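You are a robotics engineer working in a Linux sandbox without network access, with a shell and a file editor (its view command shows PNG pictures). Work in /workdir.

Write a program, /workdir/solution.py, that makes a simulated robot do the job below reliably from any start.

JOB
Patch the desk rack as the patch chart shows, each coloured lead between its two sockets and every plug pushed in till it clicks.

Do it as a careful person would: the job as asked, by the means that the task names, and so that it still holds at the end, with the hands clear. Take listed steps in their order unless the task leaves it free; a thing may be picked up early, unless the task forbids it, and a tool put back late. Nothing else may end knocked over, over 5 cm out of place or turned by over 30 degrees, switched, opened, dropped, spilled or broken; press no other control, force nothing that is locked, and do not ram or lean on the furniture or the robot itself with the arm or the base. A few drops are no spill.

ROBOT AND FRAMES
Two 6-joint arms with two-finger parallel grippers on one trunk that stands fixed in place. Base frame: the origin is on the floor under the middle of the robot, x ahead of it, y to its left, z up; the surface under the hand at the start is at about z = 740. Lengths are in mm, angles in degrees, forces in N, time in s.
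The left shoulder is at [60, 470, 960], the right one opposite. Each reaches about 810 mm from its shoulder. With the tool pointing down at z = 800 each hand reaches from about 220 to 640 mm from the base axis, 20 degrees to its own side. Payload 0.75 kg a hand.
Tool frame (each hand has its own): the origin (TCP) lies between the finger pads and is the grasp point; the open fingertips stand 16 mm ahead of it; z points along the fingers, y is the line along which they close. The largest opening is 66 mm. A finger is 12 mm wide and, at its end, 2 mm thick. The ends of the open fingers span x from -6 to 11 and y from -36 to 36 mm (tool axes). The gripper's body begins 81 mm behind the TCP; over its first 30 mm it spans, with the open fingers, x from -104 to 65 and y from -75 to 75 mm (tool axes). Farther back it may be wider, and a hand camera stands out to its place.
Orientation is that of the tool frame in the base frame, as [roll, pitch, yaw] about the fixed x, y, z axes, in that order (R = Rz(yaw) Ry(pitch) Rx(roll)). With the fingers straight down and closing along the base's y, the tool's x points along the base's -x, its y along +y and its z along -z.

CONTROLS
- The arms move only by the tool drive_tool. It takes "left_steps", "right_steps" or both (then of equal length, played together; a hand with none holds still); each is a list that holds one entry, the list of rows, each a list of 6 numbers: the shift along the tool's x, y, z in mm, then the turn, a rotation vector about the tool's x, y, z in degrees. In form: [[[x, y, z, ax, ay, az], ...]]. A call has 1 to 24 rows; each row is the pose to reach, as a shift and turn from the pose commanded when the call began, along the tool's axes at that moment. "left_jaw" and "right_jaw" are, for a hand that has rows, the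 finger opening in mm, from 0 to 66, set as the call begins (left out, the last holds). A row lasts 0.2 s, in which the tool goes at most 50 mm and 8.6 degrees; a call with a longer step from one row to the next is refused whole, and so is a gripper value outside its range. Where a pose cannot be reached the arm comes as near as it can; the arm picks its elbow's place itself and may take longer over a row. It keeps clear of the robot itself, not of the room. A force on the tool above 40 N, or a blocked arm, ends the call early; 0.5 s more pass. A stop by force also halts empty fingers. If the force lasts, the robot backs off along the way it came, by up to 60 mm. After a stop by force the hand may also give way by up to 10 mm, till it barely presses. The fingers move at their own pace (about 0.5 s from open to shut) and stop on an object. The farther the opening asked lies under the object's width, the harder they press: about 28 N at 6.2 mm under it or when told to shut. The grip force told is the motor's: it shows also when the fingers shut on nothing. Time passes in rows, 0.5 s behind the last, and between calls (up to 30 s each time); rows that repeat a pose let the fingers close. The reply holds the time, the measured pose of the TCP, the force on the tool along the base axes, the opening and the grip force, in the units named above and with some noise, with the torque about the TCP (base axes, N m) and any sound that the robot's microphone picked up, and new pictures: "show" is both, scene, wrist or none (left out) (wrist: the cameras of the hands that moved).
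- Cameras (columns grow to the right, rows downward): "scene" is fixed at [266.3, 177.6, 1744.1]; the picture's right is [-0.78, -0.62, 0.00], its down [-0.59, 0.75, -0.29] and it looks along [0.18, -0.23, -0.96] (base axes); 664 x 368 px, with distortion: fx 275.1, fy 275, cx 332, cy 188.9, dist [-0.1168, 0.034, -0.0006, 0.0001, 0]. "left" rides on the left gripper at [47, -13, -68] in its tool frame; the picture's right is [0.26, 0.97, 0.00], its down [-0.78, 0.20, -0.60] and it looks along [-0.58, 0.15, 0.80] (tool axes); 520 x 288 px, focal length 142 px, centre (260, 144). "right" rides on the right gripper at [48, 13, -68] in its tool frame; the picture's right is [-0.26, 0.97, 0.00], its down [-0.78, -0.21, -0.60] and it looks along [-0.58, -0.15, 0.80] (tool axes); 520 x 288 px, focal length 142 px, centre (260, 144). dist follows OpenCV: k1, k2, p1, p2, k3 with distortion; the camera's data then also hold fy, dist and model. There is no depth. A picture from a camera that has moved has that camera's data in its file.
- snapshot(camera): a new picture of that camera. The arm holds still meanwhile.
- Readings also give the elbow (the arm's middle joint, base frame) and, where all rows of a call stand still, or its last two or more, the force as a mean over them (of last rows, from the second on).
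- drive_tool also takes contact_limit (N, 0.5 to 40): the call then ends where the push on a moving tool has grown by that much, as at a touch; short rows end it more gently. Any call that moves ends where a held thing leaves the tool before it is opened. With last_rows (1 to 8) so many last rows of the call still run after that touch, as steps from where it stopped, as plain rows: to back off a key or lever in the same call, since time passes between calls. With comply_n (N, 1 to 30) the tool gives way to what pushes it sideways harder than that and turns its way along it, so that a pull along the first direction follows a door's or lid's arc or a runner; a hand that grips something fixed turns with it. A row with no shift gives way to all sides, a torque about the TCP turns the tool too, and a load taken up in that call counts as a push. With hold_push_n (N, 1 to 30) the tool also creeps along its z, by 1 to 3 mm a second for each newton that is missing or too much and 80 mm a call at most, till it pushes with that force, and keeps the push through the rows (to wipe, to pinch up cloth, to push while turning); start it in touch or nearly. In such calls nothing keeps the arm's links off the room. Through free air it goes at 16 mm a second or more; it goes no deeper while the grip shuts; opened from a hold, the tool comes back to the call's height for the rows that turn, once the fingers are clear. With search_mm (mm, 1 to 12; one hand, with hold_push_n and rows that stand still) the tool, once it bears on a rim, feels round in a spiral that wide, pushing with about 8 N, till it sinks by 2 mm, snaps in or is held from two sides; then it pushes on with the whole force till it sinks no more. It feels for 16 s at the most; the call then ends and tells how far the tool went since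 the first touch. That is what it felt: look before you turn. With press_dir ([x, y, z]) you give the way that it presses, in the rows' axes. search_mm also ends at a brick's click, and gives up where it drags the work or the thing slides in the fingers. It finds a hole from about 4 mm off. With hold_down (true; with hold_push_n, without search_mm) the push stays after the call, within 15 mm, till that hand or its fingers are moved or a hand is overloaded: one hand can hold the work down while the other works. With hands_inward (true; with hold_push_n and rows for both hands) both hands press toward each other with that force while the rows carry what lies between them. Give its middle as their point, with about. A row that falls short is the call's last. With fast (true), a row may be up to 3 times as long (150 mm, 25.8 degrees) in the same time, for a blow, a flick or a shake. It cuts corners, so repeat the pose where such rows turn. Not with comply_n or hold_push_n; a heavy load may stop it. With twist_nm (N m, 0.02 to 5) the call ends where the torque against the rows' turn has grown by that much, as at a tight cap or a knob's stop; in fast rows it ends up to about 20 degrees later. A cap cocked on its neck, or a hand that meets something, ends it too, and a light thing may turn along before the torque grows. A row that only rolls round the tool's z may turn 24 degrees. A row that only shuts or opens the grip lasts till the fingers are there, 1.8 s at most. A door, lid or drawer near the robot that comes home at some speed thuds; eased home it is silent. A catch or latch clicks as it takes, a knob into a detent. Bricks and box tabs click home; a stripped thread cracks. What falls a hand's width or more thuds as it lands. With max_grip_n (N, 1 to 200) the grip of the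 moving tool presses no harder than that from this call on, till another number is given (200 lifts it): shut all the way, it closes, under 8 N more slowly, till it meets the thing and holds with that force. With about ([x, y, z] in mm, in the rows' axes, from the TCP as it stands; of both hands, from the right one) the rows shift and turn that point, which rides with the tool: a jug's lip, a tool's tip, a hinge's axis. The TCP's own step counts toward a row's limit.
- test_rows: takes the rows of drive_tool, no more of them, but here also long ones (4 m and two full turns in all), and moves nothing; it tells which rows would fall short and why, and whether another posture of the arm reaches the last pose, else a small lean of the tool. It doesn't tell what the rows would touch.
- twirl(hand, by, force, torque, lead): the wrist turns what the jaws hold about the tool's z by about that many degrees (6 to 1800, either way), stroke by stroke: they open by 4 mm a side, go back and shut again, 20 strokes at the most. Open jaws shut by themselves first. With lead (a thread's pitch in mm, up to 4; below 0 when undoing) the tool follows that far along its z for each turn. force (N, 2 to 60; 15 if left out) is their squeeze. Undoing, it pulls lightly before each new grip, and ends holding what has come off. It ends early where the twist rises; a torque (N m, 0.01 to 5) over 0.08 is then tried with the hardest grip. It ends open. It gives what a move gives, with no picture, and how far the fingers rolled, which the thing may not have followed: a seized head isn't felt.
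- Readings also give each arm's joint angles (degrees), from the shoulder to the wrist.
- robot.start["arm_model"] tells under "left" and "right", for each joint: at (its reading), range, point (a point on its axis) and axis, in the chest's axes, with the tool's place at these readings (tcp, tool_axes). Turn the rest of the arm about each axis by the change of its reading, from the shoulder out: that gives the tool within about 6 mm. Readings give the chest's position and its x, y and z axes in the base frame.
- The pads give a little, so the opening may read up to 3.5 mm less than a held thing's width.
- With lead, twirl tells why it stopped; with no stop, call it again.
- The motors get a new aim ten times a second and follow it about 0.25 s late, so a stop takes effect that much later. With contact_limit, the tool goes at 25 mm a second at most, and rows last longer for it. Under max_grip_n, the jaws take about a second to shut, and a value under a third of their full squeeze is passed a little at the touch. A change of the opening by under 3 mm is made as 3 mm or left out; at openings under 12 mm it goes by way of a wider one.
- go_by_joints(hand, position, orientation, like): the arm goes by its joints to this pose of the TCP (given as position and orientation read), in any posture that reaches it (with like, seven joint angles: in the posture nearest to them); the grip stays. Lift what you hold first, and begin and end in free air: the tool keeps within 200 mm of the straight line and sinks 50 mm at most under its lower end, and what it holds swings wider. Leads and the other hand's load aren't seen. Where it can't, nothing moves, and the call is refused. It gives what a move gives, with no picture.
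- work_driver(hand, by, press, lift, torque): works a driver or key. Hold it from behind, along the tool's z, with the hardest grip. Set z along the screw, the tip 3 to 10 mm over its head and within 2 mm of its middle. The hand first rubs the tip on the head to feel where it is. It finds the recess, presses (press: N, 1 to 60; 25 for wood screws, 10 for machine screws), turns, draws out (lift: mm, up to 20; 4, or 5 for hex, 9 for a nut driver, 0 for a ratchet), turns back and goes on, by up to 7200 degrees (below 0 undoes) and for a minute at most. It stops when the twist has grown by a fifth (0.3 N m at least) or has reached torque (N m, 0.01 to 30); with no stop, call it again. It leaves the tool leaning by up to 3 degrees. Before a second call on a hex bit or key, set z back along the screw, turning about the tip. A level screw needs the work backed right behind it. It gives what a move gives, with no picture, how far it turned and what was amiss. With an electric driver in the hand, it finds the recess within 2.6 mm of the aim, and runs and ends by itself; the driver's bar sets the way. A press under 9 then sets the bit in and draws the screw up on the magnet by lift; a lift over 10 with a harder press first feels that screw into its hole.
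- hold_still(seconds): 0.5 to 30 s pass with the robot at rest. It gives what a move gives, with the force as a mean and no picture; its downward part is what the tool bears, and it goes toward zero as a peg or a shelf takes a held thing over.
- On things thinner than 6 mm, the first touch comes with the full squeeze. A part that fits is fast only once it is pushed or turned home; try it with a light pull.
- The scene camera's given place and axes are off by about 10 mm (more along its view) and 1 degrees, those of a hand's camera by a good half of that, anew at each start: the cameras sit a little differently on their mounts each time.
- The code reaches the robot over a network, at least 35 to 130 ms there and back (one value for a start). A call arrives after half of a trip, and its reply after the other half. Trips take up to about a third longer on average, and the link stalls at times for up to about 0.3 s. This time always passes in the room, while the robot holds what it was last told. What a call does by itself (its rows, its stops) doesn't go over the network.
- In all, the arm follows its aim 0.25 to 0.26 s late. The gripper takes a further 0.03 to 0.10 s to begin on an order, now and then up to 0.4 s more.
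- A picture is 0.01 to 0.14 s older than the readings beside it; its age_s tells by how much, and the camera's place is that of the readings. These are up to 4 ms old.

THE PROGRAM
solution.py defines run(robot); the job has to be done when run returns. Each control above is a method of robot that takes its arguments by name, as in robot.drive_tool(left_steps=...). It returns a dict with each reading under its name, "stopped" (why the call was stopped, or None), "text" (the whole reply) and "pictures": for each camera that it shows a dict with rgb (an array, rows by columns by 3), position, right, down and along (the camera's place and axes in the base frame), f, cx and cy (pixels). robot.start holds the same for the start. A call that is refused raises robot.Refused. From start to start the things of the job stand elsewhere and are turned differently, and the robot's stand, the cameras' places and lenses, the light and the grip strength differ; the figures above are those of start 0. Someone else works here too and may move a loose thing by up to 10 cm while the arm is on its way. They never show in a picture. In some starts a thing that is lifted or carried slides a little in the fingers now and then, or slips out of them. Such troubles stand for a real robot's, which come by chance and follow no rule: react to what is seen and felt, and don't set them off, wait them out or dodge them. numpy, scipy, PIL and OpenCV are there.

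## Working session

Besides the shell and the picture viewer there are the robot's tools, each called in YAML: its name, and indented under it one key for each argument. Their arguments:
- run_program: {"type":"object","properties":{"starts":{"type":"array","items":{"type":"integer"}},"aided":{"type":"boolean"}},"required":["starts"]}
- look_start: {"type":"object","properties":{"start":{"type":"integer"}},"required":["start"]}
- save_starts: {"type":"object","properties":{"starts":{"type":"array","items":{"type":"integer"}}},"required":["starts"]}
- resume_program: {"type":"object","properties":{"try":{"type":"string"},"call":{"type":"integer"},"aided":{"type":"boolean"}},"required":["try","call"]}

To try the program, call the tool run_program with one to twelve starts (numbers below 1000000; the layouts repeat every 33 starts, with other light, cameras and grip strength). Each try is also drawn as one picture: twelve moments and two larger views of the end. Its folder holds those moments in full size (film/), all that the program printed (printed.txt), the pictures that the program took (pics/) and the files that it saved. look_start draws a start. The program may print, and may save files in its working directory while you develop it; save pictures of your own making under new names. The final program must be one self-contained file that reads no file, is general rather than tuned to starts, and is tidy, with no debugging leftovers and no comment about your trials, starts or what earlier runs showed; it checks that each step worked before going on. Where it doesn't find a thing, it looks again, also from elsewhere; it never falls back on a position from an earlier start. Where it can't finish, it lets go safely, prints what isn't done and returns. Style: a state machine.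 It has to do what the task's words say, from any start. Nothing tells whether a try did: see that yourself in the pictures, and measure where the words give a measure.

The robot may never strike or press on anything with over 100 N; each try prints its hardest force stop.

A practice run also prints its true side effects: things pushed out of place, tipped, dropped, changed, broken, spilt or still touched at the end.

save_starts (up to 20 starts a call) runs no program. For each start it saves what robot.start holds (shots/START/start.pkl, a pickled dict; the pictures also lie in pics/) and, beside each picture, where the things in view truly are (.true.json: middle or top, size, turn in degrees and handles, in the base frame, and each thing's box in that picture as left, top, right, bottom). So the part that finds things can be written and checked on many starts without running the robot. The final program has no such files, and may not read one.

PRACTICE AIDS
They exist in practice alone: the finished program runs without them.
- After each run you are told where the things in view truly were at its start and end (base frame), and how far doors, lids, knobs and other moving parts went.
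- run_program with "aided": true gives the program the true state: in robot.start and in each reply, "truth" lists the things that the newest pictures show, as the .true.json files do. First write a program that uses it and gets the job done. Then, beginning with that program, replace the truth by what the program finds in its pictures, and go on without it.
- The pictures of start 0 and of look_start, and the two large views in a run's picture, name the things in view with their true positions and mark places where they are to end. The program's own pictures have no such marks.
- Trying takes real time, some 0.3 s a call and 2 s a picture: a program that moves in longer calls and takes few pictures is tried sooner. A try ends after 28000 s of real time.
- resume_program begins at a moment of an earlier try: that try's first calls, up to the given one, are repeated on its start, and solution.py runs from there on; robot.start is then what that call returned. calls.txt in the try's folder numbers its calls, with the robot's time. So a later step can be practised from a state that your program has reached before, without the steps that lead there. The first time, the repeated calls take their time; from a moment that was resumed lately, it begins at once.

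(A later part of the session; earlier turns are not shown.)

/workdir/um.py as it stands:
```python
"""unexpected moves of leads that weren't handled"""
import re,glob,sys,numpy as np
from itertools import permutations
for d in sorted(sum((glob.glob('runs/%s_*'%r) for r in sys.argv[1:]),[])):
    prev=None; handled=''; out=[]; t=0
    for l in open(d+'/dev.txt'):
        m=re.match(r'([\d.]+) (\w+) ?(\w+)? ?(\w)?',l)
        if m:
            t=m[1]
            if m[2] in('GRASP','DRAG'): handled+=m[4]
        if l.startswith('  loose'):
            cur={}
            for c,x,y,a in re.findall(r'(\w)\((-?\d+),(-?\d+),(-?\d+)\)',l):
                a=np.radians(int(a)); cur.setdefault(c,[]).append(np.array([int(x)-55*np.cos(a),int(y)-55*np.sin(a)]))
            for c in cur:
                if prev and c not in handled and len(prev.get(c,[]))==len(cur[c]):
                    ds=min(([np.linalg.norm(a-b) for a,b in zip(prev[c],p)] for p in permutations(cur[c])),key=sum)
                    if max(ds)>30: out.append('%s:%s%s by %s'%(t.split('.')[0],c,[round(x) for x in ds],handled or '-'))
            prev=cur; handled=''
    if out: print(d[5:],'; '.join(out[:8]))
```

run_program:
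  starts: [67,72,87,79,81,85,88,91,93,96,70,74]
  aided: true

```text
start 67: the program ran to its end; ended at 1037 s after 372 calls; force stops 0; side effects: none; picture: runs/025_start67/film.png
truly, at the start (base frame, mm): red patch lead middle [296.0, 206.0, 745.0]; red patch plug middle [419.0, 211.0, 747.0], turned -98.0 degrees; red patch plug middle [417.0, 164.0, 747.0], turned -99.0 degrees; yellow patch lead middle [335.0, 286.0, 745.0]; yellow patch plug middle [457.0, 319.0, 747.0], turned -86.0 degrees; yellow patch plug middle [461.0, 269.0, 747.0], turned -87.0 degrees; blue patch lead middle [345.0, -96.0, 744.0]; blue patch plug middle [459.0, -41.0, 747.0], turned -77.0 degrees; blue patch plug middle [471.0, -92.0, 747.0], turned -76.0 degrees; white patch lead middle [360.0, 78.0, 744.0]; white patch plug middle [481.0, 115.0, 747.0], turned -85.0 degrees; white patch plug middle [485.0, 63.0, 747.0], turned -85.0 degrees; green patch lead middle [350.0, -302.0, 744.0]; green patch plug middle [452.0, -227.0, 747.0], turned -65.0 degrees; green patch plug middle [474.0, -274.0, 747.0], turned -65.0 degrees
truly, at the end (base frame, mm): red patch lead middle [421.0, 317.0, 764.0]; red patch plug middle [537.0, 284.0, 774.0], turned -90.0 degrees; red patch plug middle [537.0, 350.0, 774.0], turned -89.0 degrees; yellow patch lead middle [414.0, 179.0, 761.0]; yellow patch plug middle [537.0, 216.0, 774.0], turned -90.0 degrees; yellow patch plug middle [537.0, 140.0, 774.0], turned -91.0 degrees; blue patch lead middle [426.0, -24.0, 760.0]; blue patch plug middle [537.0, 89.0, 774.0], turned -88.0 degrees; blue patch plug middle [537.0, -135.0, 774.0], turned -91.0 degrees; white patch lead middle [429.0, -80.0, 761.0];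 white patch plug middle [537.0, 39.0, 774.0], turned -88.0 degrees; white patch plug middle [537.0, -204.0, 774.0], turned -90.0 degrees; green patch lead middle [433.0, -139.0, 766.0]; green patch plug middle [537.0, -11.0, 774.0], turned -88.0 degrees; green patch plug middle [537.0, -269.0, 774.0], turned -92.0 degrees
All leads are patched.

start 72: the program ran to its end; ended at 1007 s after 364 calls; force stops 0; side effects: none; picture: runs/025_start72/film.png
truly, at the start (base frame, mm): red patch lead middle [290.0, 161.0, 745.0]; red patch plug middle [410.0, 120.0, 747.0], turned -120.0 degrees; red patch plug middle [387.0, 83.0, 747.0], turned -118.0 degrees; yellow patch lead middle [310.0, 220.0, 745.0]; yellow patch plug middle [402.0, 304.0, 747.0], turned -61.0 degrees; yellow patch plug middle [431.0, 260.0, 747.0], turned -59.0 degrees; blue patch lead middle [292.0, -141.0, 744.0]; blue patch plug middle [418.0, -129.0, 747.0], turned -96.0 degrees; blue patch plug middle [412.0, -180.0, 747.0], turned -96.0 degrees; white patch lead middle [312.0, 10.0, 744.0]; white patch plug middle [438.0, 15.0, 747.0], turned -100.0 degrees; white patch plug middle [429.0, -36.0, 747.0], turned -100.0 degrees; green patch lead middle [366.0, -257.0, 744.0]; green patch plug middle [492.0, -245.0, 747.0], turned -97.0 degrees; green patch plug middle [486.0, -296.0, 747.0], turned -96.0 degrees
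truly, at the end (base frame, mm): red patch lead middle [414.0, 267.0, 761.0]; red patch plug middle [537.0, 300.0, 774.0], turned -90.0 degrees; red patch plug middle [537.0, 234.0, 774.0], turned -90.0 degrees; yellow patch lead middle [414.0, 129.0, 762.0]; yellow patch plug middle [537.0, 166.0, 774.0], turned -90.0 degrees; yellow patch plug middle [537.0, 90.0, 774.0], turned -90.0 degrees; blue patch lead middle [425.0, -75.0, 764.0]; blue patch plug middle [536.0, 39.0, 774.0], turned -88.0 degrees; blue patch plug middle [537.0, -185.0, 774.0], turned -91.0 degrees; white patch lead middle [429.0, -129.0, 764.0]; white patch plug middle [537.0, -11.0, 774.0], turned -88.0 degrees; white patch plug middle [537.0, -253.0, 774.0], turned -91.0 degrees; green patch lead middle [432.0, -190.0, 766.0]; green patch plug middle [537.0, -61.0, 774.0], turned -88.0 degrees; green patch plug middle [536.0, -319.0, 774.0], turned -92.0 degrees
All leads are patched.

start 87: the program ran to its end; ended at 1081 s after 365 calls; force stops 0; side effects: none; picture: runs/025_start87/film.png
truly, at the start (base frame, mm): red patch lead middle [291.0, 251.0, 744.0]; red patch plug middle [415.0, 229.0, 747.0], turned -112.0 degrees; red patch plug middle [396.0, 181.0, 747.0], turned -112.0 degrees; yellow patch lead middle [307.0, 363.0, 744.0]; yellow patch plug middle [433.0, 370.0, 747.0], turned -98.0 degrees; yellow patch plug middle [426.0, 319.0, 747.0], turned -98.0 degrees; blue patch lead middle [285.0, -86.0, 746.0]; blue patch plug middle [393.0, -15.0, 747.0], turned -65.0 degrees; blue patch plug middle [397.0, -45.0, 747.0], turned -60.0 degrees; white patch lead middle [316.0, 48.0, 744.0]; white patch plug middle [433.0, 97.0, 747.0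], turned -79.0 degrees; white patch plug middle [442.0, 46.0, 747.0], turned -79.0 degrees; green patch lead middle [260.0, -164.0, 745.0]; green patch plug middle [374.0, -123.0, 747.0], turned -82.0 degrees; green patch plug middle [392.0, -176.0, 747.0], turned -85.0 degrees
truly, at the end (base frame, mm): red patch lead middle [363.0, 366.0, 761.0]; red patch plug middle [487.0, 400.0, 774.0], turned -90.0 degrees; red patch plug middle [486.0, 334.0, 774.0], turned -90.0 degrees; yellow patch lead middle [373.0, 227.0, 763.0]; yellow patch plug middle [487.0, 190.0, 774.0], turned -90.0 degrees; yellow patch plug middle [487.0, 265.0, 774.0], turned -89.0 degrees; blue patch lead middle [376.0, 23.0, 760.0]; blue patch plug middle [487.0, 139.0, 774.0], turned -88.0 degrees; blue patch plug middle [487.0, -85.0, 774.0], turned -92.0 degrees; white patch lead middle [379.0, -29.0, 765.0]; white patch plug middle [487.0, 89.0, 774.0], turned -89.0 degrees; white patch plug middle [487.0, -154.0, 774.0], turned -91.0 degrees; green patch lead middle [389.0, -89.0, 766.0]; green patch plug middle [487.0, -219.0, 774.0], turned -91.0 degrees; green patch plug middle [487.0, 39.0, 774.0], turned -88.0 degrees
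All leads are patched.

start 79: the program ran to its end; ended at 1134 s after 402 calls; force stops 0; side effects: none; picture: runs/025_start79/film.png
truly, at the start (base frame, mm): red patch lead middle [296.0, 143.0, 744.0]; red patch plug middle [422.0, 159.0, 747.0], turned -94.0 degrees; red patch plug middle [418.0, 108.0, 747.0], turned -94.0 degrees; yellow patch lead middle [326.0, 323.0, 744.0]; yellow patch plug middle [452.0, 326.0, 747.0], turned -100.0 degrees; yellow patch plug middle [443.0, 275.0, 747.0], turned -100.0 degrees; blue patch lead middle [307.0, -138.0, 746.0]; blue patch plug middle [432.0, -113.0, 747.0], turned -91.0 degrees; blue patch plug middle [429.0, -167.0, 747.0], turned -91.0 degrees; white patch lead middle [359.0, 17.0, 744.0]; white patch plug middle [477.0, 61.0, 747.0], turned -82.0 degrees; white patch plug middle [485.0, 9.0, 747.0], turned -82.0 degrees; green patch lead middle [313.0, -234.0, 745.0]; green patch plug middle [437.0, -254.0, 747.0], turned -110.0 degrees; green patch plug middle [420.0, -302.0, 747.0], turned -110.0 degrees
truly, at the end (base frame, mm): red patch lead middle [414.0, 267.0, 762.0]; red patch plug middle [537.0, 300.0, 774.0], turned -90.0 degrees; red patch plug middle [537.0, 234.0, 774.0], turned -90.0 degrees; yellow patch lead middle [424.0, 121.0, 763.0]; yellow patch plug middle [537.0, 90.0, 774.0], turned -91.0 degrees; yellow patch plug middle [537.0, 165.0, 774.0], turned -89.0 degrees; blue patch lead middle [429.0, -82.0, 763.0]; blue patch plug middle [537.0, 40.0, 774.0], turned -89.0 degrees; blue patch plug middle [537.0, -185.0, 774.0], turned -91.0 degrees; white patch lead middle [430.0, -122.0, 764.0]; white patch plug middle [537.0, -10.0, 774.0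], turned -89.0 degrees; white patch plug middle [536.0, -253.0, 774.0], turned -92.0 degrees; green patch lead middle [432.0, -192.0, 767.0]; green patch plug middle [537.0, -61.0, 774.0], turned -88.0 degrees; green patch plug middle [537.0, -319.0, 774.0], turned -92.0 degrees
All leads are patched.

start 81: the program ran to its end; ended at 977 s after 356 calls; force stops 0; side effects: none; picture: runs/025_start81/film.png
truly, at the start (base frame, mm): red patch lead middle [263.0, -37.0, 745.0]; red patch plug middle [378.0, 12.0, 747.0], turned -79.0 degrees; red patch plug middle [390.0, -37.0, 747.0], turned -79.0 degrees; yellow patch lead middle [310.0, 138.0, 744.0]; yellow patch plug middle [415.0, 209.0, 747.0], turned -68.0 degrees; yellow patch plug middle [435.0, 161.0, 747.0], turned -68.0 degrees; blue patch lead middle [296.0, -298.0, 744.0]; blue patch plug middle [420.0, -273.0, 747.0], turned -90.0 degrees; blue patch plug middle [420.0, -325.0, 747.0], turned -90.0 degrees; white patch lead middle [265.0, -108.0, 745.0]; white patch plug middle [391.0, -114.0, 747.0], turned -104.0 degrees; white patch plug middle [378.0, -165.0, 747.0], turned -105.0 degrees; green patch lead middle [304.0, -404.0, 744.0]; green patch plug middle [431.0, -399.0, 747.0], turned -100.0 degrees; green patch plug middle [422.0, -451.0, 747.0], turned -100.0 degrees
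truly, at the end (base frame, mm): red patch lead middle [371.0, 168.0, 763.0]; red patch plug middle [486.0, 135.0, 774.0], turned -91.0 degrees; red patch plug middle [487.0, 200.0, 774.0], turned -90.0 degrees; yellow patch lead middle [374.0, 25.0, 762.0]; yellow patch plug middle [487.0, -10.0, 774.0], turned -91.0 degrees; yellow patch plug middle [487.0, 66.0, 774.0], turned -89.0 degrees; blue patch lead middle [382.0, -177.0, 770.0]; blue patch plug middle [487.0, -285.0, 774.0], turned -91.0 degrees; blue patch plug middle [487.0, -61.0, 774.0], turned -88.0 degrees; white patch lead middle [380.0, -231.0, 761.0]; white patch plug middle [487.0, -111.0, 774.0], turned -89.0 degrees; white patch plug middle [487.0, -354.0, 774.0], turned -91.0 degrees; green patch lead middle [382.0, -290.0, 764.0]; green patch plug middle [487.0, -161.0, 774.0], turned -88.0 degrees; green patch plug middle [486.0, -419.0, 774.0], turned -92.0 degrees
All leads are patched.

start 85: the program ran to its end; ended at 900 s after 359 calls; force stops 0; side effects: none; picture: runs/025_start85/film.png
truly, at the start (base frame, mm): red patch lead middle [368.0, 255.0, 744.0]; red patch plug middle [488.0, 213.0, 747.0], turned -121.0 degrees; red patch plug middle [461.0, 169.0, 747.0], turned -121.0 degrees; yellow patch lead middle [267.0, 344.0, 743.0]; yellow patch plug middle [392.0, 319.0, 747.0], turned -113.0 degrees; yellow patch plug middle [370.0, 273.0, 747.0], turned -112.0 degrees; blue patch lead middle [328.0, -130.0, 748.0]; blue patch plug middle [454.0, -103.0, 747.0], turned 108.0 degrees; blue patch plug middle [432.0, -143.0, 748.0], turned 72.0 degrees; white patch lead middle [353.0, -45.0, 746.0]; white patch plug middle [445.0, 36.0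, 747.0], turned -65.0 degrees; white patch plug middle [484.0, -19.0, 747.0], turned -68.0 degrees; green patch lead middle [301.0, -198.0, 744.0]; green patch plug middle [424.0, -172.0, 747.0], turned -90.0 degrees; green patch plug middle [424.0, -224.0, 747.0], turned -90.0 degrees
truly, at the end (base frame, mm): red patch lead middle [413.0, 315.0, 760.0]; red patch plug middle [536.0, 350.0, 774.0], turned -90.0 degrees; red patch plug middle [537.0, 284.0, 774.0], turned -90.0 degrees; yellow patch lead middle [424.0, 173.0, 763.0]; yellow patch plug middle [537.0, 141.0, 774.0], turned -91.0 degrees; yellow patch plug middle [537.0, 216.0, 774.0], turned -89.0 degrees; blue patch lead middle [426.0, -23.0, 761.0]; blue patch plug middle [537.0, 89.0, 774.0], turned -88.0 degrees; blue patch plug middle [537.0, -135.0, 774.0], turned -91.0 degrees; white patch lead middle [429.0, -81.0, 764.0]; white patch plug middle [537.0, 39.0, 774.0], turned -88.0 degrees; white patch plug middle [537.0, -203.0, 774.0], turned -91.0 degrees; green patch lead middle [432.0, -139.0, 767.0]; green patch plug middle [537.0, -11.0, 774.0], turned -88.0 degrees; green patch plug middle [537.0, -269.0, 774.0], turned -92.0 degrees
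All leads are patched.

start 88: the program ran to its end; ended at 1023 s after 368 calls; force stops 0; side effects: none; picture: runs/025_start88/film.png
truly, at the start (base frame, mm): red patch lead middle [322.0, 151.0, 744.0]; red patch plug middle [448.0, 148.0, 747.0], turned -104.0 degrees; red patch plug middle [436.0, 97.0, 747.0], turned -103.0 degrees; yellow patch lead middle [279.0, 310.0, 743.0]; yellow patch plug middle [399.0, 271.0, 747.0], turned -120.0 degrees; yellow patch plug middle [374.0, 226.0, 747.0], turned -120.0 degrees; blue patch lead middle [304.0, -172.0, 745.0]; blue patch plug middle [423.0, -131.0, 747.0], turned -83.0 degrees; blue patch plug middle [431.0, -181.0, 747.0], turned -83.0 degrees; white patch lead middle [320.0, -48.0, 744.0]; white patch plug middle [445.0, -28.0, 747.0], turned -93.0 degrees; white patch plug middle [443.0, -80.0, 747.0], turned -93.0 degrees; green patch lead middle [300.0, -243.0, 745.0]; green patch plug middle [421.0, -280.0, 747.0], turned -119.0 degrees; green patch plug middle [396.0, -326.0, 747.0], turned -119.0 degrees
truly, at the end (base frame, mm): red patch lead middle [413.0, 267.0, 761.0]; red patch plug middle [537.0, 300.0, 774.0], turned -90.0 degrees; red patch plug middle [536.0, 234.0, 774.0], turned -90.0 degrees; yellow patch lead middle [424.0, 120.0, 763.0]; yellow patch plug middle [537.0, 90.0, 774.0], turned -91.0 degrees; yellow patch plug middle [537.0, 166.0, 774.0], turned -89.0 degrees; blue patch lead middle [425.0, -78.0, 765.0]; blue patch plug middle [537.0, 39.0, 774.0], turned -88.0 degrees; blue patch plug middle [537.0, -185.0, 774.0], turned -91.0 degrees; white patch lead middle [429.0, -128.0, 767.0]; white patch plug middle [537.0, -11.0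, 774.0], turned -88.0 degrees; white patch plug middle [537.0, -254.0, 774.0], turned -91.0 degrees; green patch lead middle [438.0, -189.0, 766.0]; green patch plug middle [537.0, -319.0, 774.0], turned -91.0 degrees; green patch plug middle [537.0, -61.0, 774.0], turned -88.0 degrees
All leads are patched.

start 91: the program ran to its end; ended at 1061 s after 382 calls; force stops 0; side effects: none; picture: runs/025_start91/film.png
truly, at the start (base frame, mm): red patch lead middle [340.0, 244.0, 745.0]; red patch plug middle [466.0, 210.0, 748.0], turned -115.0 degrees; red patch plug middle [437.0, 170.0, 747.0], turned -114.0 degrees; yellow patch lead middle [341.0, 267.0, 745.0]; yellow patch plug middle [441.0, 345.0, 747.0], turned -64.0 degrees; yellow patch plug middle [462.0, 299.0, 747.0], turned -63.0 degrees; blue patch lead middle [355.0, -176.0, 748.0]; blue patch plug middle [468.0, -116.0, 748.0], turned -74.0 degrees; blue patch plug middle [482.0, -172.0, 747.0], turned -75.0 degrees; white patch lead middle [315.0, 68.0, 744.0]; white patch plug middle [438.0, 94.0, 747.0], turned -90.0 degrees; white patch plug middle [438.0, 42.0, 747.0], turned -90.0 degrees; green patch lead middle [376.0, -186.0, 744.0]; green patch plug middle [492.0, -237.0, 747.0], turned -126.0 degrees; green patch plug middle [462.0, -279.0, 747.0], turned -125.0 degrees
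truly, at the end (base frame, mm): red patch lead middle [414.0, 316.0, 762.0]; red patch plug middle [537.0, 350.0, 774.0], turned -90.0 degrees; red patch plug middle [537.0, 284.0, 774.0], turned -90.0 degrees; yellow patch lead middle [414.0, 180.0, 761.0]; yellow patch plug middle [537.0, 216.0, 774.0], turned -90.0 degrees; yellow patch plug middle [537.0, 140.0, 774.0], turned -90.0 degrees; blue patch lead middle [425.0, -25.0, 764.0]; blue patch plug middle [537.0, 89.0, 774.0], turned -87.0 degrees; blue patch plug middle [537.0, -135.0, 774.0], turned -91.0 degrees; white patch lead middle [429.0, -80.0, 763.0]; white patch plug middle [537.0, 39.0, 774.0], turned -88.0 degrees; white patch plug middle [537.0, -204.0, 774.0], turned -90.0 degrees; green patch lead middle [432.0, -139.0, 765.0]; green patch plug middle [537.0, -11.0, 774.0], turned -88.0 degrees; green patch plug middle [536.0, -269.0, 774.0], turned -92.0 degrees
All leads are patched.

start 93: the program ran to its end; ended at 1038 s after 375 calls; force stops 0; side effects: none; picture: runs/025_start93/film.png
truly, at the start (base frame, mm): red patch lead middle [330.0, 65.0, 744.0]; red patch plug middle [441.0, 124.0, 747.0], turned -74.0 degrees; red patch plug middle [456.0, 74.0, 747.0], turned -73.0 degrees; yellow patch lead middle [318.0, 259.0, 744.0]; yellow patch plug middle [427.0, 322.0, 747.0], turned -72.0 degrees; yellow patch plug middle [443.0, 273.0, 747.0], turned -72.0 degrees; blue patch lead middle [299.0, -111.0, 745.0]; blue patch plug middle [424.0, -103.0, 747.0], turned -98.0 degrees; blue patch plug middle [420.0, -152.0, 747.0], turned -98.0 degrees; white patch lead middle [318.0, -26.0, 747.0]; white patch plug middle [433.0, 21.0, 747.0],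 turned -80.0 degrees; white patch plug middle [446.0, -28.0, 747.0], turned -79.0 degrees; green patch lead middle [357.0, -287.0, 744.0]; green patch plug middle [483.0, -296.0, 747.0], turned -106.0 degrees; green patch plug middle [469.0, -346.0, 747.0], turned -106.0 degrees
truly, at the end (base frame, mm): red patch lead middle [413.0, 267.0, 761.0]; red patch plug middle [536.0, 300.0, 774.0], turned -90.0 degrees; red patch plug middle [537.0, 234.0, 774.0], turned -90.0 degrees; yellow patch lead middle [424.0, 120.0, 763.0]; yellow patch plug middle [537.0, 90.0, 774.0], turned -91.0 degrees; yellow patch plug middle [537.0, 166.0, 774.0], turned -89.0 degrees; blue patch lead middle [426.0, -73.0, 760.0]; blue patch plug middle [537.0, 39.0, 774.0], turned -88.0 degrees; blue patch plug middle [537.0, -185.0, 774.0], turned -91.0 degrees; white patch lead middle [429.0, -130.0, 762.0]; white patch plug middle [537.0, -11.0, 774.0], turned -88.0 degrees; white patch plug middle [537.0, -253.0, 774.0], turned -91.0 degrees; green patch lead middle [433.0, -189.0, 764.0]; green patch plug middle [537.0, -61.0, 774.0], turned -88.0 degrees; green patch plug middle [537.0, -319.0, 774.0], turned -92.0 degrees
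All leads are patched.

start 96: the program ran to its end; ended at 1006 s after 371 calls; force stops 0; side effects: none; picture: runs/025_start96/film.png
truly, at the start (base frame, mm): red patch lead middle [293.0, 41.0, 745.0]; red patch plug middle [383.0, 131.0, 747.0], turned -57.0 degrees; red patch plug middle [409.0, 87.0, 747.0], turned -56.0 degrees; yellow patch lead middle [252.0, 230.0, 744.0]; yellow patch plug middle [376.0, 252.0, 747.0], turned -92.0 degrees; yellow patch plug middle [374.0, 200.0, 747.0], turned -92.0 degrees; blue patch lead middle [281.0, -147.0, 744.0]; blue patch plug middle [398.0, -99.0, 747.0], turned -80.0 degrees; blue patch plug middle [407.0, -150.0, 747.0], turned -79.0 degrees; white patch lead middle [319.0, -1.0, 745.0]; white patch plug middle [441.0, 32.0, 747.0], turned -86.0 degrees; white patch plug middle [444.0, -19.0, 747.0], turned -86.0 degrees; green patch lead middle [305.0, -331.0, 744.0]; green patch plug middle [413.0, -266.0, 747.0], turned -71.0 degrees; green patch plug middle [430.0, -315.0, 747.0], turned -71.0 degrees
truly, at the end (base frame, mm): red patch lead middle [372.0, 268.0, 762.0]; red patch plug middle [487.0, 234.0, 774.0], turned -91.0 degrees; red patch plug middle [487.0, 300.0, 774.0], turned -90.0 degrees; yellow patch lead middle [375.0, 118.0, 762.0]; yellow patch plug middle [487.0, 90.0, 774.0], turned -90.0 degrees; yellow patch plug middle [487.0, 166.0, 774.0], turned -90.0 degrees; blue patch lead middle [375.0, -74.0, 763.0]; blue patch plug middle [487.0, 39.0, 774.0], turned -88.0 degrees; blue patch plug middle [487.0, -185.0, 774.0], turned -91.0 degrees; white patch lead middle [379.0, -128.0, 764.0]; white patch plug middle [487.0, -11.0, 774.0],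 turned -89.0 degrees; white patch plug middle [487.0, -253.0, 774.0], turned -92.0 degrees; green patch lead middle [382.0, -191.0, 768.0]; green patch plug middle [487.0, -61.0, 774.0], turned -88.0 degrees; green patch plug middle [487.0, -319.0, 774.0], turned -92.0 degrees
All leads are patched.

start 70: the program ran to its end; ended at 932 s after 342 calls; force stops 0; side effects: none; picture: runs/025_start70/film.png
truly, at the start (base frame, mm): red patch lead middle [316.0, 148.0, 746.0]; red patch plug middle [438.0, 170.0, 747.0], turned -92.0 degrees; red patch plug middle [441.0, 114.0, 747.0], turned -94.0 degrees; yellow patch lead middle [337.0, 240.0, 745.0]; yellow patch plug middle [450.0, 295.0, 747.0], turned -76.0 degrees; yellow patch plug middle [460.0, 257.0, 747.0], turned -71.0 degrees; blue patch lead middle [324.0, -90.0, 744.0]; blue patch plug middle [449.0, -110.0, 747.0], turned -111.0 degrees; blue patch plug middle [431.0, -158.0, 747.0], turned -111.0 degrees; white patch lead middle [322.0, 24.0, 744.0]; white patch plug middle [442.0, 64.0, 747.0], turned -84.0 degrees; white patch plug middle [448.0, 12.0, 747.0], turned -83.0 degrees; green patch lead middle [264.0, -271.0, 743.0]; green patch plug middle [389.0, -255.0, 747.0], turned -94.0 degrees; green patch plug middle [385.0, -306.0, 747.0], turned -94.0 degrees
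truly, at the end (base frame, mm): red patch lead middle [414.0, 267.0, 764.0]; red patch plug middle [537.0, 300.0, 774.0], turned -90.0 degrees; red patch plug middle [537.0, 234.0, 774.0], turned -90.0 degrees; yellow patch lead middle [414.0, 129.0, 761.0]; yellow patch plug middle [537.0, 166.0, 774.0], turned -90.0 degrees; yellow patch plug middle [537.0, 90.0, 774.0], turned -90.0 degrees; blue patch lead middle [426.0, -75.0, 762.0]; blue patch plug middle [537.0, 39.0, 774.0], turned -88.0 degrees; blue patch plug middle [537.0, -185.0, 774.0], turned -91.0 degrees; white patch lead middle [429.0, -131.0, 761.0]; white patch plug middle [537.0, -11.0, 774.0], turned -89.0 degrees; white patch plug middle [537.0, -254.0, 774.0], turned -90.0 degrees; green patch lead middle [433.0, -190.0, 767.0]; green patch plug middle [537.0, -61.0, 774.0], turned -88.0 degrees; green patch plug middle [537.0, -319.0, 774.0], turned -92.0 degrees
All leads are patched.

start 74: the program ran to its end; ended at 1096 s after 389 calls; force stops 0; side effects: none; picture: runs/025_start74/film.png
truly, at the start (base frame, mm): red patch lead middle [335.0, 197.0, 745.0]; red patch plug middle [459.0, 213.0, 747.0], turned -94.0 degrees; red patch plug middle [458.0, 162.0, 747.0], turned -94.0 degrees; yellow patch lead middle [297.0, 282.0, 746.0]; yellow patch plug middle [412.0, 337.0, 747.0], turned -75.0 degrees; yellow patch plug middle [422.0, 288.0, 747.0], turned -76.0 degrees; blue patch lead middle [359.0, -47.0, 745.0]; blue patch plug middle [484.0, -39.0, 747.0], turned -98.0 degrees; blue patch plug middle [479.0, -86.0, 747.0], turned -96.0 degrees; white patch lead middle [347.0, 48.0, 744.0]; white patch plug middle [464.0, 106.0, 747.0],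 turned -75.0 degrees; white patch plug middle [468.0, 55.0, 747.0], turned -73.0 degrees; green patch lead middle [318.0, -174.0, 744.0]; green patch plug middle [444.0, -169.0, 747.0], turned -99.0 degrees; green patch plug middle [436.0, -220.0, 747.0], turned -99.0 degrees
truly, at the end (base frame, mm): red patch lead middle [414.0, 317.0, 762.0]; red patch plug middle [537.0, 350.0, 774.0], turned -90.0 degrees; red patch plug middle [537.0, 284.0, 774.0], turned -90.0 degrees; yellow patch lead middle [425.0, 168.0, 762.0]; yellow patch plug middle [537.0, 140.0, 774.0], turned -91.0 degrees; yellow patch plug middle [537.0, 215.0, 774.0], turned -89.0 degrees; blue patch lead middle [426.0, -25.0, 759.0]; blue patch plug middle [537.0, 89.0, 774.0], turned -88.0 degrees; blue patch plug middle [537.0, -135.0, 774.0], turned -91.0 degrees; white patch lead middle [429.0, -79.0, 761.0]; white patch plug middle [537.0, 39.0, 774.0], turned -89.0 degrees; white patch plug middle [537.0, -203.0, 774.0], turned -91.0 degrees; green patch lead middle [433.0, -139.0, 767.0]; green patch plug middle [537.0, -11.0, 774.0], turned -88.0 degrees; green patch plug middle [537.0, -269.0, 774.0], turned -92.0 degrees
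All leads are patched.
```

```bash
cd /workdir; python od.py 025 | cut -c1-230; grep -h -E "FAIL|COVERED|hop" runs/025_*/dev.txt | cut -c1-110 | sed 's/row [0-9]*//' | sort | uniq -c | head; grep -h cpu runs/025_*/dev.txt | cut -c5-8| tr '\n' ' '; python um.py 025 | head -20
```

```text
start67 t1031 All leads are patched.
     w22~-55 w70>6 r127~67 y222~116 r73~30 r171~80 y271>3 r79>2 r75/-41>1 y107>4 b-93>5 b-108/-38>9 w-71~-105 g-321>11 g-237>7 w-107>10
start70 t926 All leads are patched.
     w20~-55 y263~145 w67>6 b-142>9 b-98>5 y297~255 r178>1 y258>3 r143/-48>2 y113>4 w-68~-105 g-294>11 g-208/35>7 w-105>10
start72 t1002 All leads are patched.
     y308~367 r160/-39~277 w-24~-55 w22>6 b-169>9 r104/-46~172 b-95>5 g-284>11 w-63~-105 g-238>7 w-99>10 y225~122 r172>2 y355/37>3 r298>1 y104>4
start74 t1090 All leads are patched.
     y294~354 w11~-55 r182>1 y350~415 y252~365 r142/-50>2 w63>6 y364>3 y349/47>4 b-75>5 g-258~-281!slip@751 g-208~-231 b-106/-37>9 w-62~-105 g-271>11 g-233>7 w-105>10
start79 t1127 All leads are patched.
     b-103~-44 g-234~-104 y339~432 y293~366 r171>1 r142/-58>2 w69~155 w27~105 b-159>9 b-59>5 g-280/-39>11 w159>6 g-149/48>7 D:w53/59 w-74>10 y365>3 y347/52>4!home@1062
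start81 t970 All leads are patched.
     w-51~-110 r64~-20 w14~-55 y314~416 y282~366 r114>2 r68/-56>1 y366>3 y356/43>4 b-163>9 b-232>5 w-53>6 g-286~-255 g-338>11 g-248>7 w-112>10
start85 t894 All leads are patched.
     b-147~34 b23>5 b-141/-56>9 y284~416 y239/-47~366 r181>1 r144/-48>2 w-66/41~-105 w-12>6 g-265>11 g-206/38>7 w-104>10 y367>3 y348/50>4
start87 t1076 All leads are patched.
     g-268!slip@145 g-269!slip@199 g-267~-328 b-145/34~-270 y283~416 y236~366 r145>1 r133/-56>2 w4>6 g-327~-432 g-219/36>11 b-267>9 b-87>5 w-45>10 g-430>7 y366!slip@940 y361>3 y347/52>4
start88 t1018 All leads are patched.
     g-309~-373 b-183~-308 g-368~-429 g-261~-363 y288~416 y248/-49~366 r161>1 r133/-56>2 b-308>9 b-93>5 w-17>6 w-87>10 g-363>11 g-426>7 y367>3 y346/51>4
start91 t1055 All leads are patched.
     w2~-55 y299~358 w47>6 b-160>5 b-125/-48>9 r192~312 r138~222 y258~122 r218>2 y337/36>3 y106>4 r313>1 w-63~-105 g-310/-35>11 g-272>7 w-102>10
start93 t1032 All leads are patched.
     b-139~-199 y328~415 y292~365 r130>1 r136/-53>2 y365>3 y345/48>4 w-25~-122 w24>6 b-193>9 b-77>5 g-283~-255 g-335>11 g-247>7 w-123>10
start96 t1000 All leads are patched.
     r89/33~4 w-27~-70 w52~-20 y264~432 y226/-39~366 r133/33>2 r83/-50>1 b-99>5 b-114/-46>9 w-63~-105 w-19>6 g-308>11 g-241>7 w-100>10 y365>3 y358/45>4
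      1   FAIL it isn't home
      1   FAIL lay_down ended early: stopped in  (right hand): the held thing left the tool; the commanded pose i
      1   FAIL lift ended early: stopped in  (left hand): the held thing left the tool; the commanded pose is now
      1   FAIL lift ended early: stopped in  (right hand): the held thing left the tool; the commanded pose is n
      1   FAIL lift ended early: stopped in  (right hand): the held thing left the tool; the commanded pose is no
272. 225. 263. 282. 289. 269. 150. 333. 226. 258. 270. 243. 025_start70 643:y[46] by r
025_start85 275:w[43, 20] by b
```

```bash
cd /workdir && cat build.sh && ./build.sh final && wc -l solution.py && grep -n -i -E "open\(|pickle|truth|import |dev|trial|start [0-9]|imwrite|\.save" solution.py | head -50
```

```text
#!/bin/sh
cd /workdir
if [ "$1" = final ]; then cat src/*.py > solution.py
elif [ "$1" = script ]; then (cat src/*.py; sed '/^#SCRIPT/r script.py' devlog.py) > solution.py
else cat src/*.py devlog.py > solution.py; fi
python -c "import solution" && python -m pyflakes solution.py 2>/dev/null; wc -l solution.py
2439 solution.py
2439 solution.py
13:from collections import Counter, defaultdict, namedtuple
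14:from functools import lru_cache
15:from itertools import combinations, product
16:from math import copysign, exp
18:import cv2
19:import numpy as np
20:from scipy.optimize import linear_sum_assignment
21:from scipy.spatial.transform import Rotation
```

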